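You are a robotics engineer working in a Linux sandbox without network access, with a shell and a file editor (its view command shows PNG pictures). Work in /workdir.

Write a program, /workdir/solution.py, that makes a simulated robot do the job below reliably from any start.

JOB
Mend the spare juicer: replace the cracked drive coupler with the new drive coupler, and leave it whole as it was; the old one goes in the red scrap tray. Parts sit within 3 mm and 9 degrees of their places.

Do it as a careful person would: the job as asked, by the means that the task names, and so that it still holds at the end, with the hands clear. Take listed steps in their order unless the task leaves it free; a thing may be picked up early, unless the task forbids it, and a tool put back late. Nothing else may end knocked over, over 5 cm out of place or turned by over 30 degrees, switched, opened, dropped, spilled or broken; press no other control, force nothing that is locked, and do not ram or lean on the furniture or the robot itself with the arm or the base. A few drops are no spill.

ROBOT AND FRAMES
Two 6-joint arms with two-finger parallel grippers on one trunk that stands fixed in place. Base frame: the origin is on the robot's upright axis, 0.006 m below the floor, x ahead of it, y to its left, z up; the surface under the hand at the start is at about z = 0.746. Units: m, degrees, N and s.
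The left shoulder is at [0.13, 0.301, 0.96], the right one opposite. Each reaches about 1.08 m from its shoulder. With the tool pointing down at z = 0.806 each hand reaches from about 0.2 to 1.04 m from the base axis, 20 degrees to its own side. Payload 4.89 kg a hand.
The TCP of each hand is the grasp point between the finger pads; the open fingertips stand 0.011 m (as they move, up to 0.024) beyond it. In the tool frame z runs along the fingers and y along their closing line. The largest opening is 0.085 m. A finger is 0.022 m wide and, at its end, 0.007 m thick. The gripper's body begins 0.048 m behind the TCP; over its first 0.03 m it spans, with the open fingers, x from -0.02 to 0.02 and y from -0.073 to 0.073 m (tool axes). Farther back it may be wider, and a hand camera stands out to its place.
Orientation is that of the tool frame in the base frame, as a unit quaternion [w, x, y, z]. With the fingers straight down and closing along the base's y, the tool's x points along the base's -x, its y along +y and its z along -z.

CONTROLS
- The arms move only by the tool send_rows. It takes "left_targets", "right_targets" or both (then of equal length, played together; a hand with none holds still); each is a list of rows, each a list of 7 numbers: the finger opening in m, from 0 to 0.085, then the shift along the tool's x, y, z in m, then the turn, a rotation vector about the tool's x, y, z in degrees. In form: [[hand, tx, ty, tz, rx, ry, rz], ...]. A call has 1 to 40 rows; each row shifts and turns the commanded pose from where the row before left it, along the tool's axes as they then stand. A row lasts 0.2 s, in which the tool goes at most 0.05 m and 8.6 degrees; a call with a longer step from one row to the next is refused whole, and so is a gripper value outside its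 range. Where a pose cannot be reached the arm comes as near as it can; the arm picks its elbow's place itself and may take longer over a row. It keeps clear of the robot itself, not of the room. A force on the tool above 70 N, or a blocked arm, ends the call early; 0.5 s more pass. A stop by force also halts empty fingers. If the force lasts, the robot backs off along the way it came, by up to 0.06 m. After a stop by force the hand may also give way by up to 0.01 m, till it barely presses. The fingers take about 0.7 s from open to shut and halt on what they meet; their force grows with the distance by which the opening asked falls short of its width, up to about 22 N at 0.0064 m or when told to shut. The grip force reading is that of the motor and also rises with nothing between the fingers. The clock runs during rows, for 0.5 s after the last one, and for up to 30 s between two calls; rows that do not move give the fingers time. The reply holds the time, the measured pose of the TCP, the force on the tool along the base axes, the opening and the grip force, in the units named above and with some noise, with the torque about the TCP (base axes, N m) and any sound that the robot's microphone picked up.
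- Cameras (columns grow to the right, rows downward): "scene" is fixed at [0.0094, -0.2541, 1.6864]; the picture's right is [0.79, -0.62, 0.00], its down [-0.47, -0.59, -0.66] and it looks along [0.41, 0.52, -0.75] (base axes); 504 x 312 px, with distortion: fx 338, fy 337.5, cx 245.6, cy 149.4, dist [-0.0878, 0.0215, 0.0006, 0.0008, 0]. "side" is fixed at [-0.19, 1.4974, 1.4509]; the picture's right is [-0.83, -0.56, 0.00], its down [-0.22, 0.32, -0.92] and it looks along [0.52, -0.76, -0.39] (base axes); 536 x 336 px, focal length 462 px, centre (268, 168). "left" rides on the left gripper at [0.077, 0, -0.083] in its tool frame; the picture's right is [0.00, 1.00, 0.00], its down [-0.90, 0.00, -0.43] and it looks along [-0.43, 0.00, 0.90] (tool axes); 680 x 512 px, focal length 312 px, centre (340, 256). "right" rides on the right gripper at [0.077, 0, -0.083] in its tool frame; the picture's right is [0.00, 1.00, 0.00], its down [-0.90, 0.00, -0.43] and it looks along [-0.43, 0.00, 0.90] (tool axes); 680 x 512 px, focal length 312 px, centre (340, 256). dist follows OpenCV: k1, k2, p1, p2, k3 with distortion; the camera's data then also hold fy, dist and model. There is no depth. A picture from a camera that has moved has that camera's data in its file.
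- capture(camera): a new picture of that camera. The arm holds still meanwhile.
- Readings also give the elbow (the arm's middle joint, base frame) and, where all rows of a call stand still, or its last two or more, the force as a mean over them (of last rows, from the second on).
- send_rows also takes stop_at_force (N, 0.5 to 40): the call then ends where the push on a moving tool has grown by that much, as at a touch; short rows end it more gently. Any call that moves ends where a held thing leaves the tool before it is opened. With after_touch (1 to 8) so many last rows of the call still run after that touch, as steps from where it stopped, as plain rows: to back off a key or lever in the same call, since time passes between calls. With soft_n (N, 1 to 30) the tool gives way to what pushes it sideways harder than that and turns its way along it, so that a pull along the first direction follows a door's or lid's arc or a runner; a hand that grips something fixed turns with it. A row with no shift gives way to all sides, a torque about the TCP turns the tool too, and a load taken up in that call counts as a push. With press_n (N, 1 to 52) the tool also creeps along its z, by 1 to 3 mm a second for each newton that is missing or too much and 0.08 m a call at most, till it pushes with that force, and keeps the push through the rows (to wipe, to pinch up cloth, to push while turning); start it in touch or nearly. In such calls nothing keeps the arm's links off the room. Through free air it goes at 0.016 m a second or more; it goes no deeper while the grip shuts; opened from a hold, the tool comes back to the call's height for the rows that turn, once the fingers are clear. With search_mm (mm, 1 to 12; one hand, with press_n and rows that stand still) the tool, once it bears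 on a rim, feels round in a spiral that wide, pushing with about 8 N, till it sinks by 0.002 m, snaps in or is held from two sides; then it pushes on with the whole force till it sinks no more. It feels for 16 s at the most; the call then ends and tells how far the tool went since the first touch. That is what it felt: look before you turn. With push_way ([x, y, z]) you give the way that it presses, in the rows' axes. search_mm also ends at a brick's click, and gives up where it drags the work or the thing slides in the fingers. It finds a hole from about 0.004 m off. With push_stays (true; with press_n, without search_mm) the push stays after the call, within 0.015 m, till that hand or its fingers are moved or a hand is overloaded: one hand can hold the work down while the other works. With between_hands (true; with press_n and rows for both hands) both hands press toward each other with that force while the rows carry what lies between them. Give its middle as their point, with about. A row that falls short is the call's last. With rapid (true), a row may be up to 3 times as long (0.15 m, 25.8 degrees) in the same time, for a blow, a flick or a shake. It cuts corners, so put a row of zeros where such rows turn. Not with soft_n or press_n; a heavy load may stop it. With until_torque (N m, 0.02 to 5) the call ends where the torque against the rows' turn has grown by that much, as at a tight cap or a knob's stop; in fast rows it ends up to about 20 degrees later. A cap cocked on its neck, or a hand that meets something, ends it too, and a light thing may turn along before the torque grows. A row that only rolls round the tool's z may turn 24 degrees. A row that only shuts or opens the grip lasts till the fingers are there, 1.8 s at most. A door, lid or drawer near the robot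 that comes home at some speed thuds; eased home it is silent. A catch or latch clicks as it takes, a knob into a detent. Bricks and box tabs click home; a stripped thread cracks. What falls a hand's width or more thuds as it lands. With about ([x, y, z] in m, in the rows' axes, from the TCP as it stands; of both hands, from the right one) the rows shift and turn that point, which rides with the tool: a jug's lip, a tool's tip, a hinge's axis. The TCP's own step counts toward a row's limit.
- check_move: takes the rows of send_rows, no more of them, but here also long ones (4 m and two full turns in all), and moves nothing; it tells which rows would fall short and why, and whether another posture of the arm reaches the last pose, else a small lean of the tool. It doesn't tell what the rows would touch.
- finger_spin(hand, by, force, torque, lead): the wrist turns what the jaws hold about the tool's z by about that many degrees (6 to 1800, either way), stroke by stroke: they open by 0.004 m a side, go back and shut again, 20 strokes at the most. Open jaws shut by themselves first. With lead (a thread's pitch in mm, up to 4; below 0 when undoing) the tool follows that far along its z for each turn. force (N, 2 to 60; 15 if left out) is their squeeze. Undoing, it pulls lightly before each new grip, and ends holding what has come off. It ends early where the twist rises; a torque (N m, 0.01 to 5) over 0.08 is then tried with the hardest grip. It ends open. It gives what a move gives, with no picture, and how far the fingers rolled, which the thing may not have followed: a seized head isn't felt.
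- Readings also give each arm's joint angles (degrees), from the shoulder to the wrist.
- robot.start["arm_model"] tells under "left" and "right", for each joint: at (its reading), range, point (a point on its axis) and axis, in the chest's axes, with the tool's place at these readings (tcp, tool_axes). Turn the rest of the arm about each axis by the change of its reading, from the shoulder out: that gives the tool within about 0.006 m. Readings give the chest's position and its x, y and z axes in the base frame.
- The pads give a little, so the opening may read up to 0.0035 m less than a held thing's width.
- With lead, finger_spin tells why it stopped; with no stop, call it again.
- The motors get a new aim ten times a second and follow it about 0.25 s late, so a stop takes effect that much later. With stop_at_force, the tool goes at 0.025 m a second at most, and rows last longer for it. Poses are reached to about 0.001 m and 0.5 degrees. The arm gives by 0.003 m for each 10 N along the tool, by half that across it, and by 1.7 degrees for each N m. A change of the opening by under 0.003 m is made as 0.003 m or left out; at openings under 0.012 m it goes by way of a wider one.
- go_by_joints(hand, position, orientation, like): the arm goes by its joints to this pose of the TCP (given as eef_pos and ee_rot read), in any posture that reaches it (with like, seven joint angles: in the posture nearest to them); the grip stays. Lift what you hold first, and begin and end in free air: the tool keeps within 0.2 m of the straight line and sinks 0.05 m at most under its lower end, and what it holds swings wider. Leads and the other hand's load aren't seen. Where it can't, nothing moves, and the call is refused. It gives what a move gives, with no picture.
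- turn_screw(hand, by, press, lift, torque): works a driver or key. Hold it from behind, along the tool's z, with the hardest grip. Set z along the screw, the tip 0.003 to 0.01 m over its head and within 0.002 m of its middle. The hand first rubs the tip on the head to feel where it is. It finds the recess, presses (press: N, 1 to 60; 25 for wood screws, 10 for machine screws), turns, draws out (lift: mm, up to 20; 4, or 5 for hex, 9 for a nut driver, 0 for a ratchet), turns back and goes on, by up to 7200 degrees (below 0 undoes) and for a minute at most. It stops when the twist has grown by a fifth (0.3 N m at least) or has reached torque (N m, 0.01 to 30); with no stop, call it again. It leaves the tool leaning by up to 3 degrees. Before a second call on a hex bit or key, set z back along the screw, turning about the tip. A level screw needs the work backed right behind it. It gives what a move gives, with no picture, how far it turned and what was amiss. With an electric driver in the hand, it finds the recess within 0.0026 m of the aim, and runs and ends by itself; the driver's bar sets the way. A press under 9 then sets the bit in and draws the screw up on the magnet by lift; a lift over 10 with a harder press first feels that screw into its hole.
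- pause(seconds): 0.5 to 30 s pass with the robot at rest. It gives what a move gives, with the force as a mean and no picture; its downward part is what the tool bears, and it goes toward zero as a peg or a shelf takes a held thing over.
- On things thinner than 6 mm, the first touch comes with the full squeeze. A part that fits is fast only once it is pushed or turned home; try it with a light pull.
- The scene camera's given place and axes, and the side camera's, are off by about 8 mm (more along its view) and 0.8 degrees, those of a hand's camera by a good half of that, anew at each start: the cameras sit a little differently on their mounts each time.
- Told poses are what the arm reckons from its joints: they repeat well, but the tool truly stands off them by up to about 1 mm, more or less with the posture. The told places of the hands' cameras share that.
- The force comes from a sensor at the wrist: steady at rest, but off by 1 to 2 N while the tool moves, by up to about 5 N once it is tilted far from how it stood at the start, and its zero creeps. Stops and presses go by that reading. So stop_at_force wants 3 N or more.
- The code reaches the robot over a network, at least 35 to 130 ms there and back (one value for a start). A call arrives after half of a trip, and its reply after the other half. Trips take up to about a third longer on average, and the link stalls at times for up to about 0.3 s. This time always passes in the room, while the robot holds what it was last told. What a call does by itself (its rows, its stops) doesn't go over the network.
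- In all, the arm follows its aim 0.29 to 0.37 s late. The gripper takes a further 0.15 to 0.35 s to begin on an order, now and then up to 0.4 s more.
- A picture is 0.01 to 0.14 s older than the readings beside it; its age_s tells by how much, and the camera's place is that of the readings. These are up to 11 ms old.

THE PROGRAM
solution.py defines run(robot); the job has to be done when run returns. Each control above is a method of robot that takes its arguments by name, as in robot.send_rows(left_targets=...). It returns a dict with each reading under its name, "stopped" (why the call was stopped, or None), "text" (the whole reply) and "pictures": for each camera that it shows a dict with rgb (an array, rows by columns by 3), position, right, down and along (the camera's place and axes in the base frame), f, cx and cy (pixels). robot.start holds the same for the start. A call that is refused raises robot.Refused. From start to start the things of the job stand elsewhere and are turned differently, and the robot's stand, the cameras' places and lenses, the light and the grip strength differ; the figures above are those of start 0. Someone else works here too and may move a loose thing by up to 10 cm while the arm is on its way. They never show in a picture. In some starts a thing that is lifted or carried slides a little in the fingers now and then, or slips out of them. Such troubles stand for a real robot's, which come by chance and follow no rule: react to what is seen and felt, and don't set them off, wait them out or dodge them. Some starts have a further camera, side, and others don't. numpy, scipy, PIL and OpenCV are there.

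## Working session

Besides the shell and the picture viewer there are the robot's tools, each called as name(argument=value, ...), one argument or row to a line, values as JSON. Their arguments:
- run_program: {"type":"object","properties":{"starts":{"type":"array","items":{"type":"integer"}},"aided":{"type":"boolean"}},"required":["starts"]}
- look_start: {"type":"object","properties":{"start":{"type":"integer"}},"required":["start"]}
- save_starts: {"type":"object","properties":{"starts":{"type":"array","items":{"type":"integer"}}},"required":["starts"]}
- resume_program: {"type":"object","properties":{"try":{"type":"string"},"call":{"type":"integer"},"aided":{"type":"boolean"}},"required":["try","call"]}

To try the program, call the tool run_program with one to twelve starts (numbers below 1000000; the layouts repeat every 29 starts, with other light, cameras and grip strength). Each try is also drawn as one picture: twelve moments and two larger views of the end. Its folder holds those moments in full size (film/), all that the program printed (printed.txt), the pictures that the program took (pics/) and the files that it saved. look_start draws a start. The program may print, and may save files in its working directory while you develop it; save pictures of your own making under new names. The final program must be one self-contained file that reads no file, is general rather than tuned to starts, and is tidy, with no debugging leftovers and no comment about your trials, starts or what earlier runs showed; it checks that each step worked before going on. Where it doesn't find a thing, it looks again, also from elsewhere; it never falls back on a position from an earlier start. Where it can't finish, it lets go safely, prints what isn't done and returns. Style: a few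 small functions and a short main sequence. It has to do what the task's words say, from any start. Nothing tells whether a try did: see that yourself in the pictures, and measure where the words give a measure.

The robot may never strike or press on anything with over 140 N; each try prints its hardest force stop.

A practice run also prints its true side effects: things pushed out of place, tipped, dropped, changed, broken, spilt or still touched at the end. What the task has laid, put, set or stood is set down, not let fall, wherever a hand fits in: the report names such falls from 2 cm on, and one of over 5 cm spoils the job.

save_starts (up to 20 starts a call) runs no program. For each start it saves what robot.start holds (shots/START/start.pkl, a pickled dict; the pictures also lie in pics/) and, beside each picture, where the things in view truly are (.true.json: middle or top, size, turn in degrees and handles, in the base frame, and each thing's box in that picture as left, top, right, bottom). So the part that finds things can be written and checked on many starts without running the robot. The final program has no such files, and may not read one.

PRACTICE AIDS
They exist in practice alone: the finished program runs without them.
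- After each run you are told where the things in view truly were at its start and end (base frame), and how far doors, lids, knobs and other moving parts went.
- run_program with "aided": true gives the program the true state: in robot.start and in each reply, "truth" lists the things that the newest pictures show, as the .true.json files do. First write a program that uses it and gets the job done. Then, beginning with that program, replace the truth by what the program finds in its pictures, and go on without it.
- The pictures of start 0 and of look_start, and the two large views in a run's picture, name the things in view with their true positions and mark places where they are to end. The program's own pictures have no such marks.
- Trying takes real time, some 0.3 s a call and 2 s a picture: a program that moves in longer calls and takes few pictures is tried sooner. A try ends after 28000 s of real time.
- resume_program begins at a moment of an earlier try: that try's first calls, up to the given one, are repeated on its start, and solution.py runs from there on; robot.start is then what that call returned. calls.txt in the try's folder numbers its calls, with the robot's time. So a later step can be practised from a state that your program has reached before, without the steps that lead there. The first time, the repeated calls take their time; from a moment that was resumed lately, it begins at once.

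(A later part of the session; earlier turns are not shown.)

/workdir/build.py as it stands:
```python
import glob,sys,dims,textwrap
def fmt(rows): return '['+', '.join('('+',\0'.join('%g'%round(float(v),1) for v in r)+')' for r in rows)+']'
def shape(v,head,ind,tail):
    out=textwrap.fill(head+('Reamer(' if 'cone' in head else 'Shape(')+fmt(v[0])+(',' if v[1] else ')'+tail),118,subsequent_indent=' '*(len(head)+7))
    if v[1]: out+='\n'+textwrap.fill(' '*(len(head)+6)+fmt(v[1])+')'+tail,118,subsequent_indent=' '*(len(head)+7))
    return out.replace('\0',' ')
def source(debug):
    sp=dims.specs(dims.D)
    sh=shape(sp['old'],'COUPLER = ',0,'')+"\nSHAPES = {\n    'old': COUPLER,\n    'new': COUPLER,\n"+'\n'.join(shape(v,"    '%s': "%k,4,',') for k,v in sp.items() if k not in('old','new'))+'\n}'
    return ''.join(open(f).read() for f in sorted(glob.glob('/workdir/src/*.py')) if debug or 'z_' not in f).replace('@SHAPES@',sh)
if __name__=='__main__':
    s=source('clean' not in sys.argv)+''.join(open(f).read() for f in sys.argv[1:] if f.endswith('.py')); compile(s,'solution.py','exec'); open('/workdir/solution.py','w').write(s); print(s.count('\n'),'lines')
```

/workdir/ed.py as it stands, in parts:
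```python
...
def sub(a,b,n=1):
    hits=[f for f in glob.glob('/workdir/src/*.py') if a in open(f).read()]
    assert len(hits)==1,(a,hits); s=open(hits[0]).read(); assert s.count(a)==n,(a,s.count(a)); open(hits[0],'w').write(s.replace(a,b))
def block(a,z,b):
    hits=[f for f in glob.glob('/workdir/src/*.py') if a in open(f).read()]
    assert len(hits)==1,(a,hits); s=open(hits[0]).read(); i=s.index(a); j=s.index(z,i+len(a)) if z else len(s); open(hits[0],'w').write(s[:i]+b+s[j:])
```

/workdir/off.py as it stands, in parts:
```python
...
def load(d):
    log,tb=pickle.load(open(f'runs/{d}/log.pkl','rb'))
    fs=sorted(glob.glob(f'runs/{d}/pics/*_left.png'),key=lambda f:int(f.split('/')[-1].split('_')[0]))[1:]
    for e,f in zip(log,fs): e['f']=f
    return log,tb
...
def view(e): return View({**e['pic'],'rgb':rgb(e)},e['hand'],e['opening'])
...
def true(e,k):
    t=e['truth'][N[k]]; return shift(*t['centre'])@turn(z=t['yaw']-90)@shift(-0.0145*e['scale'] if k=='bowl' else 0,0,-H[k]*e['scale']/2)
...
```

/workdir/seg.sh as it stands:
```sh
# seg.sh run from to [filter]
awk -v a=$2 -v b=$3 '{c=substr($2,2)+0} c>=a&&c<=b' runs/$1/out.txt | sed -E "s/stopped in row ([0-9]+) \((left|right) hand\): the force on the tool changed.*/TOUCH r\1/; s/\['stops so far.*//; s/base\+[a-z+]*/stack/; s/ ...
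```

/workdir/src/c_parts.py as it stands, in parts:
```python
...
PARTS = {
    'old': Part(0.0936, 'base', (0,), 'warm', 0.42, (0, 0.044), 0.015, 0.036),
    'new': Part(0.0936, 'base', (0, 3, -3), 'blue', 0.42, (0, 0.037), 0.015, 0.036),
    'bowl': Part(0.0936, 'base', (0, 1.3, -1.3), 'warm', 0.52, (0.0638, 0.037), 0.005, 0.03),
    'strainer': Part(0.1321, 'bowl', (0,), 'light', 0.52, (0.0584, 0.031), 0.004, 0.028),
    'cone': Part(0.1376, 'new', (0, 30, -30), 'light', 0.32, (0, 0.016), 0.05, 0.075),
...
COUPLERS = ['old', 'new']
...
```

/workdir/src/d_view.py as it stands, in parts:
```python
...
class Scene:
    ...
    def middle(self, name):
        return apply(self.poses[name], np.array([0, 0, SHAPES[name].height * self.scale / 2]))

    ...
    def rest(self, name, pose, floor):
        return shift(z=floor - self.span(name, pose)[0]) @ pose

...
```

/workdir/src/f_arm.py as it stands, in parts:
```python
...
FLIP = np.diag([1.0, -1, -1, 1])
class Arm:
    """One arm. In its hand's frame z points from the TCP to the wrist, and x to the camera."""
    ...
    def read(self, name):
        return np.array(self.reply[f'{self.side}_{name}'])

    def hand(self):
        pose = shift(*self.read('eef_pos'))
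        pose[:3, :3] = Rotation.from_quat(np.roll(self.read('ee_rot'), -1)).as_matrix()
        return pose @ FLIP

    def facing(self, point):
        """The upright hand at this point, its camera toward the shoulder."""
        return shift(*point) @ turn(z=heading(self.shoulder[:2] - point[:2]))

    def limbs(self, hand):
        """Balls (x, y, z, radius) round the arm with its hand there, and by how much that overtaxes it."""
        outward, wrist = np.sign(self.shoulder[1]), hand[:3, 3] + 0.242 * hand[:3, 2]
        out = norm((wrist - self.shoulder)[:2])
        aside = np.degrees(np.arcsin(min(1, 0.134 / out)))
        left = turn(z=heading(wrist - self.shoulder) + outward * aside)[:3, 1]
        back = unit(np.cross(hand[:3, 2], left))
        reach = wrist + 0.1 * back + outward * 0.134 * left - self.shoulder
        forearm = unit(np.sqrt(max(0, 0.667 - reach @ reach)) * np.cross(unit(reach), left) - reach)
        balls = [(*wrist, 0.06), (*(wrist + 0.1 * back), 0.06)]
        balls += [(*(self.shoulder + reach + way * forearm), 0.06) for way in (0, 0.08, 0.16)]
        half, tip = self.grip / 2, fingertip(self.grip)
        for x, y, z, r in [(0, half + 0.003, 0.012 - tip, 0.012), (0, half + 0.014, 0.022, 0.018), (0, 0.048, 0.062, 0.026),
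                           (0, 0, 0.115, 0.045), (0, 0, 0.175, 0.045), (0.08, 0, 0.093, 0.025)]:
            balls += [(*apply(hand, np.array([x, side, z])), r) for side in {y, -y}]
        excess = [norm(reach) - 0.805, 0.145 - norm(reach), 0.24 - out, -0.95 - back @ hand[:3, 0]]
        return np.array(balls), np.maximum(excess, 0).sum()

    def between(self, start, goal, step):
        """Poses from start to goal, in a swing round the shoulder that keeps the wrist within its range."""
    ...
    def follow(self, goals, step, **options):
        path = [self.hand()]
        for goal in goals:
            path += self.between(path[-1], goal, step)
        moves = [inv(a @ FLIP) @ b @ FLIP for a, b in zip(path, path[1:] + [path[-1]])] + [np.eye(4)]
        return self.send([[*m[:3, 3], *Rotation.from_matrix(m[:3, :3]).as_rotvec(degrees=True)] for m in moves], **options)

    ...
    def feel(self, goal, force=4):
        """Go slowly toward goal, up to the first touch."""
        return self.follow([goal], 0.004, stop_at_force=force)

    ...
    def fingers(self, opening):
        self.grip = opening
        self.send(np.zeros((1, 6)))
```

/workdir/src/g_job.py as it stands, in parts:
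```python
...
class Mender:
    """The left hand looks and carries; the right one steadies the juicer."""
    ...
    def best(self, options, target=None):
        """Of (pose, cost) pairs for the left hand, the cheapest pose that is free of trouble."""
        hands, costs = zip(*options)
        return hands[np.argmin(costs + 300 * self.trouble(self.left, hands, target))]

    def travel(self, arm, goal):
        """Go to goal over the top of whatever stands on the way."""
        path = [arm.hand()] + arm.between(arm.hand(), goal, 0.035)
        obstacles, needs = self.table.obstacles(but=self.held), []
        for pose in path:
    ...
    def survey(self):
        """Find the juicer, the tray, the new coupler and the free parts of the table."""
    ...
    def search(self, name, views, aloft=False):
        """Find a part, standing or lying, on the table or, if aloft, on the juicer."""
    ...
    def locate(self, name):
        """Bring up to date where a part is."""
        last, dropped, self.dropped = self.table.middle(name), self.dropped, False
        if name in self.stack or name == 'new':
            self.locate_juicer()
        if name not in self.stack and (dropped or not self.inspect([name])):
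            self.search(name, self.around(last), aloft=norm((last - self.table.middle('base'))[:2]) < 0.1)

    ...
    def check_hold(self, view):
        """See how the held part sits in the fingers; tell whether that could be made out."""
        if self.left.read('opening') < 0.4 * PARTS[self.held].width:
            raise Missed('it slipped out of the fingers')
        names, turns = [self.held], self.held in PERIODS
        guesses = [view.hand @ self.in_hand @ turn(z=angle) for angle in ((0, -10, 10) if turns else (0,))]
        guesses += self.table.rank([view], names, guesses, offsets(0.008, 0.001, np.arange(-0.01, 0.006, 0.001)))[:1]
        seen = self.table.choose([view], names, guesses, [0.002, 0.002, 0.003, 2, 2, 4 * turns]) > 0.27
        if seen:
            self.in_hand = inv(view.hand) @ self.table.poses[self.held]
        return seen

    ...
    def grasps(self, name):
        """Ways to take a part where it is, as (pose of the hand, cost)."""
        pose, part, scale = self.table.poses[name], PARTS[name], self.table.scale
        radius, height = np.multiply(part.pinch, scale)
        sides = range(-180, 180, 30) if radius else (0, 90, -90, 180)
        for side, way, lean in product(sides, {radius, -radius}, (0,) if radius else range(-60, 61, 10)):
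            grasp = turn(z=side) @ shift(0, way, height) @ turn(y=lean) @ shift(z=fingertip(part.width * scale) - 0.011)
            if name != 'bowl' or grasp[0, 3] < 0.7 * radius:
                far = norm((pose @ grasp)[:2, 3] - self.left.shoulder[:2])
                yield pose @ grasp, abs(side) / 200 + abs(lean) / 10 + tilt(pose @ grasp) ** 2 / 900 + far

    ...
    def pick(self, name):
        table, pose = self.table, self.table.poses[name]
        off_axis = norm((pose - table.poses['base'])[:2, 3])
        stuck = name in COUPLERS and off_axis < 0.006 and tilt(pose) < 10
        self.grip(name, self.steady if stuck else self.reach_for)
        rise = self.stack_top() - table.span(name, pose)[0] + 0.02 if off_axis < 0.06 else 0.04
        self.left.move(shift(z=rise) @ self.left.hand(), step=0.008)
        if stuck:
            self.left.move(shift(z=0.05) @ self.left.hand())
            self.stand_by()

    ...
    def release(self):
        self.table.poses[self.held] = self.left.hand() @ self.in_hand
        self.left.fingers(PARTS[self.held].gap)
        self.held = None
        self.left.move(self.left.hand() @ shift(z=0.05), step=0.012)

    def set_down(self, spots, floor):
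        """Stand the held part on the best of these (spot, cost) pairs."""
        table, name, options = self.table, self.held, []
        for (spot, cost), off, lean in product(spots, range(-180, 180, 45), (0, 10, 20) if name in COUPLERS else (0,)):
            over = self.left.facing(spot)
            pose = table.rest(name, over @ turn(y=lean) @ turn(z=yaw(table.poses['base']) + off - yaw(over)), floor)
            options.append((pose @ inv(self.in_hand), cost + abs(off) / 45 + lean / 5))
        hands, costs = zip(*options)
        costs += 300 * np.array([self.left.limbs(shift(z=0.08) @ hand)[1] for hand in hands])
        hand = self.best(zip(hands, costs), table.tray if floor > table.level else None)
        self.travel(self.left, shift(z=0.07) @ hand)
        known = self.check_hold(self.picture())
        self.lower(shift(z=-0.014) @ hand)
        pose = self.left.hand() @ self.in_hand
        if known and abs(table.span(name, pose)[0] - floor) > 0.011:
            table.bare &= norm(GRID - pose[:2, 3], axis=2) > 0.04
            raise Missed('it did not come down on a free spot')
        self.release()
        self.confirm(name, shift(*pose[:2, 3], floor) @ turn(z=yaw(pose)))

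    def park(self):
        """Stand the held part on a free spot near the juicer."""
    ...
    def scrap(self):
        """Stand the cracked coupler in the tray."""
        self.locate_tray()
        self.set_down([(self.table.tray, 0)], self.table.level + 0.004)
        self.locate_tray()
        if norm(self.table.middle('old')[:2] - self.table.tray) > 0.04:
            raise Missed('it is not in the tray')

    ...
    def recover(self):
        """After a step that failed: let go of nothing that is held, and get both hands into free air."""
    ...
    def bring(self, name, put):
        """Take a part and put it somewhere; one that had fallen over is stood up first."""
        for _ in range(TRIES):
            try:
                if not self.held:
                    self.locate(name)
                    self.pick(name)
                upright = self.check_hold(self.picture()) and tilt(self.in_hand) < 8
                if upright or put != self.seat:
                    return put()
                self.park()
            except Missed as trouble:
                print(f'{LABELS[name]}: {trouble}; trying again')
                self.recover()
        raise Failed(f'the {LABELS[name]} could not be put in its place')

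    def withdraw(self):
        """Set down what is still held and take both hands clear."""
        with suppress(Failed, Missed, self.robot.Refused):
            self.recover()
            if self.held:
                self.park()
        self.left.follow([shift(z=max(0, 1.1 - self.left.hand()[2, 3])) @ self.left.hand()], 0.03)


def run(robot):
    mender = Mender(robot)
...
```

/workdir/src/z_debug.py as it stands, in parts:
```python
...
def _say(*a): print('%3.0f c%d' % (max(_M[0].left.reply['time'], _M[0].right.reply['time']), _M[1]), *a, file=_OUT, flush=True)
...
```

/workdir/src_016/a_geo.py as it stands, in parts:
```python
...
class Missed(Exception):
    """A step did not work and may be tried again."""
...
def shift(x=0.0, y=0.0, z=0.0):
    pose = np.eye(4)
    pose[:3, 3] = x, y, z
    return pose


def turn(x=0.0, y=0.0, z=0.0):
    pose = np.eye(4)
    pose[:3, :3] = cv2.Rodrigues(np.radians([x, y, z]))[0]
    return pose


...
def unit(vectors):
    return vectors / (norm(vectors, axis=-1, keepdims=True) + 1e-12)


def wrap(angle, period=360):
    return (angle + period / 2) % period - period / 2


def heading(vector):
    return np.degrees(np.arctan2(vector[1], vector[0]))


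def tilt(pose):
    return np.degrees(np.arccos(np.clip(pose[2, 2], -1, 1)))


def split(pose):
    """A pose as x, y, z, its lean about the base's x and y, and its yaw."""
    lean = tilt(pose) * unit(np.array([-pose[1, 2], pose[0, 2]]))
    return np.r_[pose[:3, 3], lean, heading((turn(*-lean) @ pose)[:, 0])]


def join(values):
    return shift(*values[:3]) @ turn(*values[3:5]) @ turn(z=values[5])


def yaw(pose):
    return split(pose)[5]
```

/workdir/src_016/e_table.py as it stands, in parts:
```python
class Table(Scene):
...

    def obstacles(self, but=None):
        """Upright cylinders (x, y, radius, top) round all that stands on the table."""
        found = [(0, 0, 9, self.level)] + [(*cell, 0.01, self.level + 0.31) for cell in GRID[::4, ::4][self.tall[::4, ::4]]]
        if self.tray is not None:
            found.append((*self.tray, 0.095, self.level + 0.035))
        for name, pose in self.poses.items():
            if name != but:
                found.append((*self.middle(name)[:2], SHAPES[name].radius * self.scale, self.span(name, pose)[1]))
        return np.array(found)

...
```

```bash
cd /workdir && python3 rep.py 024; for s in 24; do grep -n "DROP" runs/024_start$s/out.txt; cat runs/024_start$s/printed.txt | head -20; done
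```

```text
19 DROP cover park <rec cov c33> <sea cov c37> DROP cone park <rec con c66> <sea con c70> T297 <rec Non c78> T290 <rec Non c87> T295 <rec Non c94> T291 <rec Non c101> # 
22 DROP cover park <rec cov c31> <sea cov c35> DROP cone park <rec con c64> <sea con c68> DROP strainer park <rec str c97> <sea str c101> DROP bowl park <rec bow c131> <sea bow c135> DROP old park <rec old c179> <sea old c183> |new DROP new seat <rec new c219> <sea new c225> DROP new park <rec new c262> <sea new c268> T14 <rec Non c275> T10 <rec Non c285> T11 <rec Non c295> # 
23 DROP cover park <rec cov c30> <sea cov c34> DROP cone park <rec con c63> <sea con c67> DROP strainer park <rec str c96> <sea str c100> DROP bowl park <rec bow c129> <sea bow c133> DROP old park <rec old c173> <sea old c177> |new DROP new seat 45.5 22.6 <rec new c231> |new c241['stops so far: 1, the hardest at 79 N'] <rec new c241> |new c250['stops so far: 2, the hardest at 95 N'] <rec new c250> |new c259['stops so # 
24 DROP cover park <rec cov c30> <sea cov c34> DROP cone park <rec con c64> <rec Non c75> DROP strainer park <rec str c105> <sea str c109> <rec str c117> <sea str c121> DROP bowl park <rec bow c149> <sea bow c153> DROP old park <rec old c193> <sea old c197> |new DROP new seat c231['heard: thud'] <rec new c233> <sea new c239> T112 <rec Non c251> c255['the left wrist leant on something, up to 70 N', 'hardest press of b # 
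37: 98 c26 DROP cover park
92:166 c59 DROP cone park
163:254 c101 DROP strainer park
239:359 c148 DROP bowl park
304:480 c189 DROP old park
367:567 c229 DROP new seat
cover: it slipped in the fingers; trying again
cone: it did not come down on a free spot; trying again
cone: it did not stay where it was put; trying again
strainer: it slipped in the fingers; trying again
strainer: stopped in row 7 (left hand): the held thing left the tool; the commanded pose is now the measured one; trying again
bowl: stopped in row 3 (left hand): the held thing left the tool; the commanded pose is now the measured one; trying again
cracked coupler: it slipped in the fingers; trying again
new coupler: it slipped in the fingers; trying again
new coupler: the fingers met something; trying again
new coupler: stopped in row 2 (left hand): the force on the tool passed its limit at 210 N (the readings are from after the stop); the commanded pose is now the measured one; trying again
Stopped: stopped in row 1 (left hand): the force on the tool passed its limit at 1025 N (the readings are from after the stop); the commanded pose is now the measured one. new coupler not fitted; bowl not fitted; strainer not fitted; cone not fitted; cover not fitted
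```

```bash
cd /workdir && ./seg.sh 024_start24 229 262; ls runs/024_start24; tail -25 runs/024_start24/calls.txt | cut -c1-200
```

```text
c229 l 3 [516.1 111.6 925.8 0.8 -0.6 -178.1] F [-0.1 -0.3 -0.4] o 16.1 49.3 
c229 DROP new seat
c230 l 3 [518. 110.5 931. 1.2 -2.9 -176.9] F [0.2 -0.5 -1. ] o 16.1 50.0 
c231 l 1 [518. 110.5 931. 1.2 -2.9 -176.3] F [0.5 -0.4 -0.3] o 36.4 0.0 ['heard: thud']
c232 l 3 [518. 110.5 931. 1.2 -2.9 -176.3] F [-0.1 -0.3 -0.4] o 36.4 0.0 
c233 l 1 [518. 110.5 931. 1.2 -2.9 -176.3] F [-0.1 -0.4 -0.2] o 0.0 39.8 
c233 > recover new
c234 l 8 [518. 110.5 931. 1.2 -2.9 -176.3] F [0.4 -0.2 -0.1] o 0.0 39.8 
c235 l 1 [518. 110.5 931. 1.2 -2.9 -176.3] F [0.1 -0.4 -0.4] o 19.9 0.1 
c236 l 8 [518.1 110.1 990.6 1.2 -2.9 -176.3] F [0.6 -0.3 -0.2] o 19.9 0.0 
c237 r 5 [359.8 -620.5 1199.8 0.1 0.1 146.3] F [0. 0.1 0.6] o 56.0 0.0 
c237 > locate ('new',)
c238 l 7 [516.1 111.8 901.9 -0. 0.3 -177.9] F [-0.2 -0.1 0.2] o 85.1 0.1 
c239 fit p59 base 0.61 [516.9 111.4 734.5 -0. 0. -177.7] ERR base [-0.1 -0.6 0.6] yaw -0.7 tilt 0.0/0
c239 rec True ERR base [-0.1 -0.6 0.6] yaw -0.7 tilt 0.0/0
c239 > search ('new',)
c240 l 9 [519.3 111.7 994.1 0. -0.3 146.2] F [0.2 -0.8 -0.5] o 85.1 0.0 
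c241 fit p60 new 0.29 [651.3 117.8 757.9 -36.1 95.6 18. ] ERR new [-24.6 -9.5 0.7] yaw -11.0 tilt 102.2/100
c242 l 18 [519.7 111.6 1034.7 0.1 0.1 -114. ] F [-0.2 -0.2 -0.7] o 85.1 0.0 
c243 fit p61 new 0.57 [731.4 159.3 758.5 60.6 -82.9 -138.2] ERR new [-2.4 0.7 1.1] yaw 12.8 tilt 102.6/100
c244 l 12 [674.6 154. 857.7 -9.5 -22. -138.2] F [0.2 -1. -0.3] o 85.1 0.1 
c245 fit p62 new 0.57 [732.7 159.3 758. 60.6 -82.9 -131.1] ERR new [-1.1 0.7 0.5] yaw 19.9 tilt 102.6/100
c245 rec True ERR new [-0.4 1.1 -0.8] yaw 15.6 tilt 101.0/100
c245 > pick ('new',)
c245 > grip ('new',)
c245 TROUBLE 112
c247 l 54 [691.4 79.5 874.7 83. -13.3 15.6] F [0.3 -2.4 -5.7] o 36.7 0.0 
c248 l 4 [691.5 79.5 874.6 83.1 -13.2 15.8] F [0. -2.6 -5.6] o 36.7 0.0 
c249 l 4 [691.5 79.5 874.7 83.1 -13.2 15.8] F [0.1 -2.6 -5.6] o 36.7 0.1 
c250 l 34 [691.6 79.4 866.9 83.5 -13.2 15.4] F [0.1 -2.9 -5.5] o 36.7 0.1 
c250 felt left [-0.7 4.2 116.6]
c251 l 34 [695.9 97.4 820.1 84.7 -13.5 12.1] F [-0.4 -2.3 -4.4] o 36.4 0.0 TOUCH r15
c251 felt left [-4.1 -27.1 71.5]
c251 > recover None
c252 l 8 [695.8 97.3 820.2 84.8 -13.3 12.2] F [-0.1 -2.5 -4.6] o 36.4 0.0 
c253 l 8 [695.5 96.9 829.7 84.9 -13.6 12.1] F [0.3 -2.7 -5.5] o 36.7 0.0 
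c254 r 5 [360. -620.3 1199.9 0.1 0.1 146.3] F [0.5 0.1 0.2] o 56.0 0.0 
c254 > locate ('new',)
c255 l 40 [687.1 98.4 821.8 91.8 -18.3 21. ] F [-46.9 -31.8 -77.2] o 82.9 0.0 stopped in row 2 (left hand): the force on the tool passed its limit at 
c255 > recover None
c256 l 8 [540.2 -99.1 802. 58.2 -76.6 22.3] F [314.8 174.4 -528.3] o 84.3 0.1 stopped in row 1 (left hand): the arm was blocked (forearm on something 
c257 l 8 [561.3 -71.6 802.6 61. -74.9 23.6] F [559.2 430.5 -621. ] o 51.4 0.1 stopped in row 1 (left hand): the force on the tool passed its limit at 
c258 r 5 [350.9 -623. 1204.5 -0.6 -1.2 145.6] F [-1.5 -1. 1.4] o 56.0 0.1 stopped in row 1 (left hand): the force on the tool passed its limit at 1025
c258 > recover None
c259 l 8 [-448.5 754.1 564.9 -72.7 64.7 -131.5] F [-326.3 -571.1 -469.8] o 0.0 0.1 stopped in row 1 (left hand): the force on the tool passed its limi
c260 l 8 [-283.1 968.9 610.7 -41.4 87.4 -148.7] F [-447.1 -461.9 -539.6] o 0.0 0.0 stopped in row 1 (left hand): the force on the tool passed its limi
c261 r 5 [362. -615.3 1201. -0.8 -1.2 145.9] F [0. 0.3 1.3] o 56.0 0.0 stopped in row 1 (left hand): the force on the tool passed its limit at 800 N (
c262 l 19 [181.9 1052.8 626.2 30.2 92.1 143.1] F [-301.8 -374. -551.4] o 0.0 0.0 stopped in row 1 (left hand): the force on the tool passed its limit 
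c262 cpu 90.359314094
calls.txt
film
film.png
log.pkl
out.txt
pics
printed.txt
solution.py
238 584.2 s send_rows
239 584.3 s capture
240 587.1 s send_rows
241 587.3 s capture
242 594.3 s send_rows
243 594.4 s capture
244 600.4 s send_rows
245 600.5 s capture
246 609.6 s send_rows
247 612.6 s send_rows
248 613.6 s send_rows
249 614.7 s send_rows
250 616.1 s send_rows
251 619.7 s send_rows
252 622.1 s send_rows
253 623.3 s send_rows
254 625.2 s send_rows
255 627.4 s send_rows
256 630.2 s send_rows
257 647.6 s send_rows
258 662.9 s send_rows
259 674.3 s send_rows
260 681.2 s send_rows
261 689.2 s send_rows
262 701.8 s send_rows
```

```bash
cd /workdir && ./seg.sh 024_start22 268 277; echo; ./seg.sh 024_start23 208 252 | cut -c1-135
```

```text
c268 fit p71 base 0.70 [708.8 128.8 734.6 -0. 0. 146.4] ERR base [-0.2 -0.2 1.5] yaw 0.4 tilt 0.0/0
c268 rec True ERR base [-0.2 -0.2 1.5] yaw 0.4 tilt 0.0/0
c268 > search ('new',)
c269 l 11 [551.7 32.3 994.4 -0.2 -0.3 141.9] F [0.7 -0.6 -0.5] o 85.2 0.0 
c270 fit p72 new 0.72 [587.2 3.9 756.7 34.2 94. -1.4] ERR new [-0.5 -0.5 1.8] yaw -3.4 tilt 100.0/100
c271 l 24 [616.4 -7.4 822.6 -0.3 0.2 -1.8] F [0.6 -1. 0.1] o 85.2 0.1 
c272 fit p73 new 0.65 [588.6 3.9 756. 34.2 94. 0.9] ERR new [1. -0.5 1.1] yaw -1.1 tilt 100.0/100
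c272 rec True ERR new [0.8 -0.5 0.8] yaw -1.3 tilt 100.6/100
c272 > pick ('new',)
c272 > grip ('new',)
c272 TROUBLE 14
c273 l 13 [649.3 -35.9 813.3 28.8 27.3 -14.5] F [0.7 1.6 1.1] o 36.4 0.1 
c274 l 4 [649.1 -34.9 811.9 28.7 27.8 -14.7] F [0.9 0.8 1.3] o 36.4 0.1 
c275 l 3 [649. -34.8 810.2 28.7 27.8 -14.7] F [0.8 0.5 1.1] o 36.4 0.1 
c275 > recover None
c276 l 8 [649. -34.8 810.2 28.7 27.8 -14.7] F [0.8 0.6 1. ] o 36.4 0.0 
c277 l 8 [647.4 -33.5 829.8 28.7 27.8 -14.7] F [0.9 1.2 0.2] o 36.4 0.1 

c208 l 1 [502.9 393.7 796.9 0.1 0.3 -140. ] F [0.1 0.4 0.5] o 16.0 92.2 
c209 l 8 [502.7 393.6 837.1 0.2 0.3 -140. ] F [0. -0.5 -0.4] o 16.0 92.6 
c210 fit p55 new 0.62 [502.7 393.5 781.9 -0.2 0.2 -140.2] ERR new [-0.2 -0.3 -1.9] yaw -0.2 tilt 0.3/0
c210 hold [-0. 0.4 -55.2 0.4 -0.2 -0.2]
c210 > seat new
c211 l 12 [577.8 219.3 939.7 0.4 0. -138.9] F [0.1 -0.1 0.3] o 16.0 92.8 
c212 fit p56 new 0.55 [578. 219.4 885. -0. 0. -139.1] ERR new [0. -0.5 -1.8] yaw -0.1 tilt 0.0/0
c212 hold [-0. 0.3 -54.7 0.3 -0.2 -0.2]
c213 l 3 [578.5 219.6 936.3 0.4 -0.1 -138.9] F [-0.5 -1.1 0.1] o 16.0 92.8 
c213 DROP new seat
c214 l 3 [578.7 218.5 941.2 0. -2. -137.2] F [-0.1 -0.8 -0.4] o 16.0 92.8 
c215 l 1 [578.7 218.5 941.2 0. -2. -137.2] F [-0.3 -0.2 0. ] o 36.4 0.5 
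c216 l 3 [578.7 218.5 941.2 -0. -1.9 -137.2] F [0. -0.4 0. ] o 36.4 0.0 
c217 l 1 [578.8 218.4 941.2 -0.1 -1.9 -137.2] F [0.1 -0.7 0.5] o 16.0 93.3 
c218 l 14 [578.8 218.4 941.2 -0. -1.9 -137.2] F [0.6 -0.5 0.1] o 16.0 92.7 TOUCH r2
c218 felt left [0.2 -1. 45.5]
c219 l 3 [580. 218.4 941.1 -0.1 -0.8 -138.7] F [2.7 -2.5 6. ] o 16.0 92.5 
c220 l 3 [579.8 219.2 940.7 0.1 -0.3 -138.8] F [5. -3.8 11.6] o 16.0 92.7 
c221 fit p57 new 0.69 [578.5 218.6 862.9 0.1 1.5 -139. ] ERR new [-0.6 -0.4 3.1] yaw 0.0 tilt 1.5/2
c221 hold [1.8 -0.6 -77.8 -1.2 -1.4 -0.2]
c222 l 3 [576.4 220.8 953.8 0.8 -0.4 -136.2] F [-0.4 -0.7 -17. ] o 16.0 92.3 
c223 l 3 [577.6 220.3 959.1 0.4 -2.1 -135.6] F [-0.4 -0.2 -16.7] o 16.0 92.9 
c224 l 13 [578.2 220.4 941.3 0.4 -2.1 -135.6] F [0.3 -0.5 -15. ] o 16.0 92.8 TOUCH r7
c224 felt left [0.2 0.2 22.6]
c225 l 10 [578.5 220.7 941.3 0.1 -1.8 -135.6] F [-4.4 1.5 5.8] o 16.0 92.3 
c226 l 40 [578.9 219.6 939.5 0.1 -2.3 -135.7] F [-6. 0.6 35.2] o 16.0 92.8 
c227 l 10 [578. 219.9 939.5 -0.2 -2. -135.6] F [0. -0.2 -15.6] o 16.0 93.2 
c228 l 5 [578.7 220.7 961.2 0.3 -2. -135.6] F [-0.2 -0.5 -16.3] o 16.0 92.4 
c229 fit p58 new 0.72 [579.6 221.3 881.7 0.4 0.6 -135.8] ERR new [-0. 0.1 1.9] yaw 0.2 tilt 0.7/3
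c229 hold [1.2 -1.4 -79.5 -1.9 -1.8 -0.2]
c230 l 7 [578.5 220.5 997.8 0.3 -2. -135.6] F [0.3 0.2 -17. ] o 16.0 92.4 
c230 > park new
c231 l 10 [434.1 298. 930.7 -1.4 -5.5 -139.2] F [3.4 -10.4 60.7] o 16.3 93.2 
c231 > recover new
c232 l 8 [434.4 298. 930.3 -1.4 -5.5 -139.2] F [5.1 -10.6 59.9] o 16.3 92.5 
c233 l 7 [431.2 299.6 958.5 -0.1 -2.5 -138.9] F [-0.1 0. -16.7] o 16.0 92.4 
c234 r 5 [360.6 -620.4 1200.2 -0.1 0.1 146.1] F [0.4 0.3 1. ] o 54.4 0.1 
c235 fit p59 new 0.69 [436.7 300.1 882.1 -0.2 -3.2 -139.1] ERR new [0.9 0.2 0.3] yaw -0.1 tilt 3.2/6
c235 hold [-2.1 1. -76.6 0.6 0.4 -0.2]
c235 > seat new
c236 l 9 [577.9 218.4 960.1 0.2 0.5 -138.7] F [0. 0.2 -16.3] o 16.0 93.3 
c237 fit p60 new 0.68 [579. 219.9 883.2 0.4 -0. -138.9] ERR new [-0. 0.6 0.4] yaw 0.1 tilt 0.4/4
c237 hold [-2.2 0.3 -76.9 0.2 0.6 -0.2]
c238 l 7 [577.9 218.7 996.7 0.2 0.5 -138.7] F [0.1 -0.1 -17.2] o 16.0 92.5 
c238 > park new
c239 l 10 [435.5 298. 923.9 -1.2 -1.6 -139. ] F [6.9 -6. 50. ] o 16.0 92.1 
c240 l 3 [432.6 299.1 901.4 0.2 0.1 -139. ] F [15.7 -6.3 65. ] o 16.0 92.7 
c241 l 3 [429.2 300.3 901.2 0.1 0. -138.8] F [-3. -2. -6.] o 16.0 92.1 stopped in row 3 (left hand): the force on the tool passed its l
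c241 > recover new
c242 l 8 [432.8 300.6 901.3 0.1 0. -138.8] F [-0.1 0.4 -16.1] o 16.0 92.2 
c243 l 8 [432.9 300.6 961. 0.1 0. -138.8] F [0.3 -0.1 -16.9] o 16.0 93.0 
c244 r 5 [359.8 -620.5 1200.2 -0.1 0.1 146.2] F [0.4 0.1 0.7] o 54.4 0.1 
c245 fit p61 new 0.47 [436.7 303.3 895.3 1. -0.9 -139. ] ERR new [2.2 0.7 -8.4] yaw 0.0 tilt 1.3/0
c245 hold [-4.6 0.7 -65.7 -0. 1.3 -0.2]
c245 > seat new
c246 l 9 [575.5 216.8 949.1 -0.6 0.7 -138.7] F [0.4 -0.3 -16.4] o 16.0 92.4 
c247 fit p62 new 0.53 [575.8 216.7 891. -0.7 0.3 -138.9] ERR new [0. -0.9 -0.8] yaw 0.1 tilt 0.7/1
c247 hold [-1.2 0.3 -58.1 0.3 0.3 -0.2]
c248 l 7 [575.8 217.5 985.1 -0.6 0.7 -138.8] F [0.2 -0.4 -16.9] o 16.0 92.8 
c248 > park new
c249 l 10 [432.2 298. 900.7 -0.2 -0.1 -138.8] F [-3.8 -4.1 42.8] o 16.0 92.9 
c250 l 3 [432.8 298.4 900. -0.1 -0.4 -138.8] F [-0.5 -0.3 -10.8] o 16.0 93.1 stopped in row 3 (left hand): the force on the tool passed
c250 > recover new
c251 l 8 [433. 298.9 900.2 -0.1 -0.1 -138.8] F [-0.1 0.1 -15.3] o 16.0 92.3 
c252 l 7 [433.1 298.7 959.6 -0.1 -0.1 -138.8] F [0.2 0.1 -16.6] o 16.0 92.8 
```

```bash
cd /workdir && sed -n '/^COUPLER = /,/^}/p' solution.py; python3 rep.py 016 | cut -c1-200; python3 rep.py 023 | cut -c1-200; grep -h TROUBLE runs/016_*/out.txt runs/023_*/out.txt runs/015_*/out.txt | awk '{print $NF}' | sort -n | uniq -c
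```

```text
COUPLER = Shape([(0, 0.5), (20.7, 0.5), (20.7, 7.1), (0, 7.1)],
                [(-7.4, 7.4, -7.4, 7.4, 7.1, 60.3)])
SHAPES = {
    'old': COUPLER,
    'new': COUPLER,
    'base': Shape([(0, 2.9), (69.1, 2.9), (62.6, 93.6), (37.4, 93.6), (35.6, 101.3), (22.7, 101.3), (22.7, 93.6),
                   (0, 93.6)],
                  [(49, 58.3, 10.8, 16.2, 93.6, 100.9), (49, 58.3, -16.2, -10.8, 93.6, 100.9),
                   (-3.6, 3.6, -3.6, 3.6, 93.6, 114.2)]),
    'bowl': Shape([(12.4, 13.8), (66.6, 13.8), (66.6, 53.8), (61.9, 53.8), (61.9, 13.3), (15.9, 13.3), (15.9, 36.8),
                   (12.4, 36.8), (12.4, 13.8)],
                  [(66, 93.6, 6.8, 9.4, 1.6, 25.2), (66, 93.6, -9.4, -6.8, 1.6, 25.2),
                   (66, 93.6, -9.4, 9.4, 1.6, 13)]),
    'strainer': Shape([(12.3, 0.5), (60.5, 0.5), (60.5, 15), (67.6, 15), (67.6, 17.5), (60.5, 17.5), (60.5, 33),
                       (57.1, 33), (57.1, 3.2), (12.3, 3.2), (12.3, 0.5)]),
    'cone': Reamer([(0, 0), (25.5, 0), (25.5, 18.5), (25.2, 18.5), (23.5, 28.1), (16.5, 40.1), (7.5, 50.1),
                   (0, 54.3)]),
    'cover': Shape([(0, 0.4), (66.6, 0.4), (66.6, 27.6), (62.1, 27.6), (46.7, 50.9), (11.3, 50.9), (11.3, 70),
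                    (0, 70)]),
}
18 |new 21.4 -2.0 |bow 12.1 11.7 4.9 |str 4.6 |con 5.1 |cov 5.8 # 
1020 <rec old c84> |new 23.6 -7.7 |bow 12.9 12.7 5.1 |str 5.1 |con 5.7 |cov 6.3 # 
1034 |new 23. -2.8 |bow 5. |str 4.8 |con 5.1 |cov 5.2 # 
1043 |new 22.4 -3.2 |bow 13. 13.1 5.2 |str 5. |con 5.5 |cov 5.4 # 
1046 <rec old c84> |new c117['stops so far: 1, the hardest at 70 N'] 21.5 -7.0 |bow 5.3 |str 5.3 |con 5.4 |cov 6.1 # 
1051 |new 22. -13.1 |bow 4.4 |str 4.5 |con 4.9 |cov 0.4 <rec Non c187> |cov 0.2 <rec Non c210> |cov 4.4 # 
1052 <rec Non c109> <sea new c115> |new 22. -1.8 |bow 12.8 5.6 |str 5.7 |con 5.9 |cov 6. # 
1061 <rec Non c85> <rec Non c100> <rec old c119> |new 5. -6.5 |bow 10.6 12.1 5. |str 4.6 |con 5.4 |cov 5.3 # 
1065 |new 23. -1.5 |bow 12.7 4.9 |str 5. |con 5.5 |cov 6. # 
      1 0
      2 1
      1 2
      1 5
      1 9
      3 23Traceback (most recent call last):
  File "/workdir/rep.py", line 26, in <module>
    if 'calib' in l: low['cal']=float(l.split('[')[1].split(']')[0])/100
                                ~~~~~^^^^^^^^^^^^^^^^^^^^^^^^^^^^^^^
ValueError: could not convert string to float: '-0.9 -7.4  5.1  0.1  0.3  0. '
```

```bash
cd /workdir && cat > x_check.py <<'EOF'

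def run(robot):
    arm = Arm(robot, 'left'); out = []
    for (x, y) in [(0.4, 0.45), (0.55, 0.3), (0.45, 0.05), (0.7, 0.25)]:
        for T in (30, 50, 62):
            for d in range(-180, 180, 30):
                for cam in (0, 180):
                    goal = arm.facing(np.array([x, y, 0.785])) @ turn(z=d) @ turn(y=T) @ turn(z=cam)
                    path = [arm.hand()] + arm.between(arm.hand(), shift(z=0.15) @ goal, 0.05)[::-2][::-1] + [shift(z=0.07) @ goal, goal]
                    moves = [inv(a @ FLIP) @ b @ FLIP for a, b in zip(path, path[1:])]
                    rows = [[0.03, *map(float, m[:3, 3]), *map(float, Rotation.from_matrix(m[:3, :3]).as_rotvec(degrees=True))] for m in moves]
                    try:
                        r = robot.check_move(left_targets=rows)
                        r = {k: v for k, v in r.items() if k != 'pictures'}
                    except robot.Refused as e:
                        r = {'text': 'REFUSED ' + str(e)}
                    balls, ex = arm.limbs(goal)
                    out.append((x, y, T, d, cam, ex, (balls[:, 2] - balls[:, 3]).min() - 0.746, len(rows), r))
    pickle.dump(out, open('chk.pkl', 'wb'))
    print(out[0][-1])
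EOF
python3 build.py x_check.py; python3 - <<'EOF'
import glob,json
t={}
for f in glob.glob('/workdir/shots/*/pics/*.true.json'):
    d=json.load(open(f)); d=d if isinstance(d,list) else d.get('things',d)
    for o in d:
        if 'coupler' in o['name']: t.setdefault((o['name'],o.get('tilt')),set()).add(f.split('/')[3])
print({k:len(v) for k,v in t.items()})
EOF
```

```text
1121 lines
{('new drive coupler', 0): 109}
```

run_program(
  starts=[0],
  aided=true,
)

```text
start 0: the program ran to its end; ended at 35 s after 288 calls; force stops 0; side effects: none; picture: runs/025_start0/film.png
truly, at the start (base frame, m): spare juicer middle [0.472, 0.342, 0.804], turned -49.0 degrees; new drive coupler middle [0.322, 0.452, 0.778], turned 20.0 degrees; juicer bowl middle [0.461, 0.332, 0.867], turned -49.0 degrees; pulp strainer middle [0.472, 0.342, 0.895], turned -49.0 degrees; reamer cone middle [0.472, 0.342, 0.911], turned -49.0 degrees; juicer cover middle [0.472, 0.342, 0.933], turned -49.0 degrees; scrap tray top [0.404, -0.042, 0.751], turned -79.0 degrees; red scrap tray middle [0.404, -0.042, 0.762], turned -79.0 degrees; spare juicer leaflet middle [0.684, 0.702, 0.89], turned -90.0 degrees
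truly, at the end (base frame, m): spare juicer middle [0.472, 0.342, 0.804], turned -49.0 degrees; new drive coupler middle [0.322, 0.452, 0.778], turned 20.0 degrees; juicer bowl middle [0.461, 0.332, 0.867], turned -49.0 degrees; pulp strainer middle [0.472, 0.342, 0.895], turned -49.0 degrees; reamer cone middle [0.472, 0.342, 0.911], turned -49.0 degrees; juicer cover middle [0.472, 0.342, 0.933], turned -49.0 degrees; scrap tray top [0.404, -0.042, 0.751], turned -79.0 degrees; red scrap tray middle [0.404, -0.042, 0.762], turned -79.0 degrees; spare juicer leaflet middle [0.684, 0.702, 0.89], turned -90.0 degrees
{'stopped': None, 'text': 'left hand would fall short: row 13, 14, 15, 16 (row 13: joint 6 at its end (1 is at the shoulder); short by 0.008 m and 8.0 degrees; another posture of the arm reaches the last pose)', 'left hand would fall short': 'row 13, 14, 15, 16 (row 13: joint 6 at its end (1 is at the shoulder); short by 0.008 m and 8.0 degrees; another posture of the arm reaches the last pose)', 'truth': [{'name': 'spare juicer', 'centre': [0.472, 0.342, 0.804], 'size': [0.14, 0.14, 0.114], 'yaw': -49.0, 'tilt': 0, 'foot_top_z': [0.746, 0.861]}, {'name': 'new drive coupler', 'centre': [0.322, 0.452, 0.778], 'size': [0.041, 0.041, 0.064], 'yaw': 20.0, 'tilt': 0, 'foot_top_z': [0.746, 0.81]}, {'name': 'juicer bowl', 'centre': [0.461, 0.332, 0.867], 'size': [0.133, 0.162, 0.054], 'yaw': -49.0, 'tilt': 0, 'foot_top_z': [0.84, 0.894]}, {'name': 'pulp strainer', 'centre': [0.472, 0.342, 0.895], 'size': [0.136, 0.136, 0.034], 'yaw': -49.0, 'tilt': 0, 'foot_top_z': [0.878, 0.912]}, {'name': 'reamer cone', 'centre': [0.472, 0.342, 0.911], 'size': [0.051, 0.051, 0.054], 'yaw': -49.0, 'tilt': 0, 'foot_top_z': [0.884, 0.938]}, {'name': 'juicer cover', 'centre': [0.472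, 0.342, 0.933], 'size': [0.134, 0.134, 0.071], 'yaw': -49.0, 'tilt': 0, 'foot_top_z': [0.897, 0.968]}, {'name': 'scrap tray', 'top': [0.404, -0.042, 0.751], 'size': [0.123, 0.104], 'yaw': -79.0}, {'name': 'red scrap tray', 'centre': [0.404, -0.042, 0.762], 'size': [0.129, 0.11, 0.031], 'yaw': -79.0, 'tilt': 0, 'foot_top_z': [0.746, 0.778]}, {'name': 'spare juicer leaflet', 'centre': [0.684, 0.702, 0.89], 'size': [0.453, 0.208, 0.286], 'yaw': -90.0, 'tilt': 0, 'foot_top_z': [0.746, 1.033]}]}
```

```bash
cd /workdir && python3 - <<'EOF'
import pickle,re,collections
o=pickle.load(open('runs/025_start0/chk.pkl','rb'))
reasons={}
rows=collections.OrderedDict()
for x,y,T,d,cam,ex,low,n,r in o:
    t=r['text']
    m=re.search(r'\(row \d+: ([^;(]*)',t)
    k='.' if not m else reasons.setdefault(m[1],chr(65+len(reasons)))
    if not m and t not in reasons: reasons[t]='.'
    rows.setdefault((x,y,T,cam),[]).append(k+('x' if ex>0 else 'l' if low<0 else ' '))
print(reasons); print(' '*24,' '.join('%3d'%(d//10) for d in range(-180,180,30)))
for k,v in rows.items(): print('%-25s'%str(k),'  '.join(v))
print([k for k in o[5][-1]])
EOF
```

```text
{'joint 6 at its end ': 'A', 'every row is in reach': '.', "the arm would meet the robot's body": 'C', 'the arm would meet the other arm': 'D', 'joint 3 at its end ': 'E'}
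                         -18 -15 -12  -9  -6  -3   0   3   6   9  12  15
(0.4, 0.45, 30, 0)        Ax  .x  .   .   .   Cx  Cx  Cx  .   .   .   . 
(0.4, 0.45, 30, 180)      .   .   .   .   .   Cx  Ax  Cx  .   .   .   . 
(0.4, 0.45, 50, 0)        Ax  Ax  .x  .   .   Cx  Cx  Cx  .   .   .   . 
(0.4, 0.45, 50, 180)      .   .   .   .   .   Cx  Ax  Cx  .   .   .   . 
(0.4, 0.45, 62, 0)        Ax  Ax  .x  .l  .l  Cx  Cx  Cx  .l  .l  .l  .x
(0.4, 0.45, 62, 180)      .   .   .   .   .   Cx  Cx  Cx  .   .   .   . 
(0.55, 0.3, 30, 0)        Ax  .x  .   .   .   .   .   .   .   .   .   . 
(0.55, 0.3, 30, 180)      .   .   .   .   .   .   .x  .x  .   .   .   . 
(0.55, 0.3, 50, 0)        Ax  .x  .   .   .   .   .   .   .   D   .   . 
(0.55, 0.3, 50, 180)      .   .   .   .   .   .   .x  .x  .   D   .   . 
(0.55, 0.3, 62, 0)        Ax  .x  .x  .l  .l  .l  .l  .l  .l  Dl  .l  .x
(0.55, 0.3, 62, 180)      .   .   .   .   .   .   .x  .x  .   .   .   . 
(0.45, 0.05, 30, 0)       Dx  Dx  D   .   .   .   .   .   D   D   D   D 
(0.45, 0.05, 30, 180)     D   D   D   .   .   .   .x  .x  D   D   D   D 
(0.45, 0.05, 50, 0)       Dx  .x  .   .   .   .   .   .   .   D   D   D 
(0.45, 0.05, 50, 180)     D   .   .   .   .   .   .x  .x  .   D   D   D 
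(0.45, 0.05, 62, 0)       Dx  .x  .x  .l  .l  .l  .l  Cl  Cl  Dl  Dl  Dx
(0.45, 0.05, 62, 180)     D   .   .   .   .   .   .x  Cx  C   D   D   D 
(0.7, 0.25, 30, 0)        Ax  .x  .   .   .   .   .   .   .   .   .   . 
(0.7, 0.25, 30, 180)      .   .   .   .   .   .   Ax  .   .   .   .   . 
(0.7, 0.25, 50, 0)        Ax  .x  .   .   .   .   .   .   .   .   .   . 
(0.7, 0.25, 50, 180)      .   .   .   .   .   .   Ax  .x  .   .   .   . 
(0.7, 0.25, 62, 0)        Ax  .x  .l  .l  .l  .l  .l  .l  .l  .l  .l  .x
(0.7, 0.25, 62, 180)      Ex  .   .   .   .   .   Ax  .x  .   .   .   . 
['stopped', 'text', 'every row is in reach', 'truth']
```

```bash
cd /workdir && cat ed.py && cp -r src src_024 && cat > e11.py <<'EOF'
from ed import *
sub("""        excess = [norm(reach) - 0.805, 0.145 - norm(reach), 0.24 - out, -0.95 - back @ hand[:3, 0]]
""", """        excess = [norm(reach) - 0.805, 0.145 - norm(reach), 0.24 - out, 0.29 - norm(wrist[:2]),
                  -0.95 - back @ hand[:3, 0], (tilt(hand) - 63) / 100]
""")
sub("""        hands, costs = zip(*options)
        return hands[np.argmin(costs + 300 * self.trouble(self.left, hands, target))]
""", """        hands, costs = zip(*options)
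        trouble = self.trouble(self.left, hands, target)
        for index in np.argsort(costs + 300 * trouble):
            if not trouble[index] or tilt(hands[index]) < 25:
                return hands[index]
        raise Missed('there is no room for the hand')
""")
sub('''the cheapest pose that is free of trouble."""''', '''the cheapest pose; a leaning one must be free of all trouble."""''')
sub("""            raise Missed('it slipped out of the fingers')
""", """            raise Missed('it slipped out of the fingers')
        weight = -self.left.read('force')[2]
        if weight > 10:
            self.left.feel(shift(z=-0.15) @ view.hand, weight)
            self.release()
            raise Missed('the juicer came up with it')
""")
sub("range(-60, 61, 10)", "range(-90, 91, 10)")
sub("tilt(pose @ grasp) ** 2 / 900", "tilt(pose @ grasp) ** 2 / 600")
sub("""        stuck = name in COUPLERS and off_axis < 0.006 and tilt(pose) < 10
""", """        stuck = name in COUPLERS and off_axis < 0.006 and tilt(pose) < 10
        if tilt(pose) > 45:
            table.poses[name] = pose @ turn(z=heading(-pose[2]))  # the fingers will roll it level
""")
block("        for (spot, cost), off, lean in product(spots,", "        hands, costs = zip(*options)\n        costs += 300", """        leans = np.arange(0, np.clip(tilt(self.in_hand) - 30, 1, 31), 10)
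        for (spot, cost), off, lean in product(spots, range(-180, 180, 45), leans):
            eased = turn(*-lean * unit(split(inv(self.in_hand))[3:5]))  # from that lean it rights itself
            pose = table.rest(name, shift(*spot) @ turn(z=yaw(table.poses['base']) + off) @ eased, floor)
            options.append((pose @ inv(self.in_hand), cost + abs(off) / 45 + lean / 5))
""")
sub("""        if norm(self.table.middle('old')[:2] - self.table.tray) > 0.04:
""", """        if not self.table.in_tray('old'):
""")
sub("""    def obstacles(self, but=None):""", """    def in_tray(self, name):
        return self.tray is not None and norm(self.middle(name)[:2] - self.tray) < 0.04

    def obstacles(self, but=None):""")
sub("""                    self.locate(name)
                    self.pick(name)
""", """                    self.locate(name)
                    if put == self.scrap and self.table.in_tray(name):
                        return
                    self.pick(name)
""")
sub("""            if self.held:
                self.park()
        self.left.follow(""", """            if self.held:
                self.park()
        if self.held:
            self.left.feel(shift(z=self.table.level - self.left.hand()[2, 3]) @ self.left.hand())
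            self.left.fingers(PARTS[self.held].gap)
        self.left.follow(""")
EOF
python3 e11.py && sed -n '/def set_down/,/def park/p' src/g_job.py
```

```text
import glob
def sub(a,b,n=1):
    hits=[f for f in glob.glob('/workdir/src/*.py') if a in open(f).read()]
    assert len(hits)==1,(a,hits); s=open(hits[0]).read(); assert s.count(a)==n,(a,s.count(a)); open(hits[0],'w').write(s.replace(a,b))
def block(a,z,b):
    hits=[f for f in glob.glob('/workdir/src/*.py') if a in open(f).read()]
    assert len(hits)==1,(a,hits); s=open(hits[0]).read(); i=s.index(a); j=s.index(z,i+len(a)) if z else len(s); open(hits[0],'w').write(s[:i]+b+s[j:])
    def set_down(self, spots, floor):
        """Stand the held part on the best of these (spot, cost) pairs."""
        table, name, options = self.table, self.held, []
        leans = np.arange(0, np.clip(tilt(self.in_hand) - 30, 1, 31), 10)
        for (spot, cost), off, lean in product(spots, range(-180, 180, 45), leans):
            eased = turn(*-lean * unit(split(inv(self.in_hand))[3:5]))  # from that lean it rights itself
            pose = table.rest(name, shift(*spot) @ turn(z=yaw(table.poses['base']) + off) @ eased, floor)
            options.append((pose @ inv(self.in_hand), cost + abs(off) / 45 + lean / 5))
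        hands, costs = zip(*options)
        costs += 300 * np.array([self.left.limbs(shift(z=0.08) @ hand)[1] for hand in hands])
        hand = self.best(zip(hands, costs), table.tray if floor > table.level else None)
        self.travel(self.left, shift(z=0.07) @ hand)
        known = self.check_hold(self.picture())
        self.lower(shift(z=-0.014) @ hand)
        pose = self.left.hand() @ self.in_hand
        if known and abs(table.span(name, pose)[0] - floor) > 0.011:
            table.bare &= norm(GRID - pose[:2, 3], axis=2) > 0.04
            raise Missed('it did not come down on a free spot')
        self.release()
        self.confirm(name, shift(*pose[:2, 3], floor) @ turn(z=yaw(pose)))

    def park(self):
```

```bash
cd /workdir && cat > x_lie.py <<'EOF'

def _lay(m, name, rng):
    m.locate(name); orig = Mender.grasps
    Mender.grasps = lambda s, n: [(h, c + 100 * (abs(tilt(h) - 40) > 3)) for h, c in orig(s, n)]
    try: m.pick(name)
    finally: Mender.grasps = orig
    spot = m.table.poses[name][:2, 3]
    eased = turn(*-78 * unit(split(inv(m.in_hand))[3:5]))
    hand = m.best([(m.table.rest(name, shift(*spot) @ turn(z=rng.uniform(0, 360)) @ eased @ shift(z=-0.02), m.table.level) @ inv(m.in_hand), 0) for _ in range(8)])
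    m.travel(m.left, shift(z=0.03) @ hand); m.left.feel(shift(z=-0.01) @ hand); m.release(); m.dropped = True
    _say('DROP', name, 'dir %.0f' % wrap(heading(m.table.poses[name][:, 2]) - yaw(m.left.facing(spot))))
def _run(robot):
    m = Mender(robot); m.survey(); rng = np.random.default_rng(int(m.left.reply['time'] * 100))
    m.bring('cover', m.park); m.bring('cone', m.park)
    for name in ['new', 'cone', 'new', 'cone', 'new', 'cone']:
        try: _lay(m, name, rng)
        except Missed as e: print('lay failed', e); m.recover()
        m.bring(name, m.park)
    m.withdraw()
EOF
python3 build.py x_lie.py
```

```text
1141 lines
```

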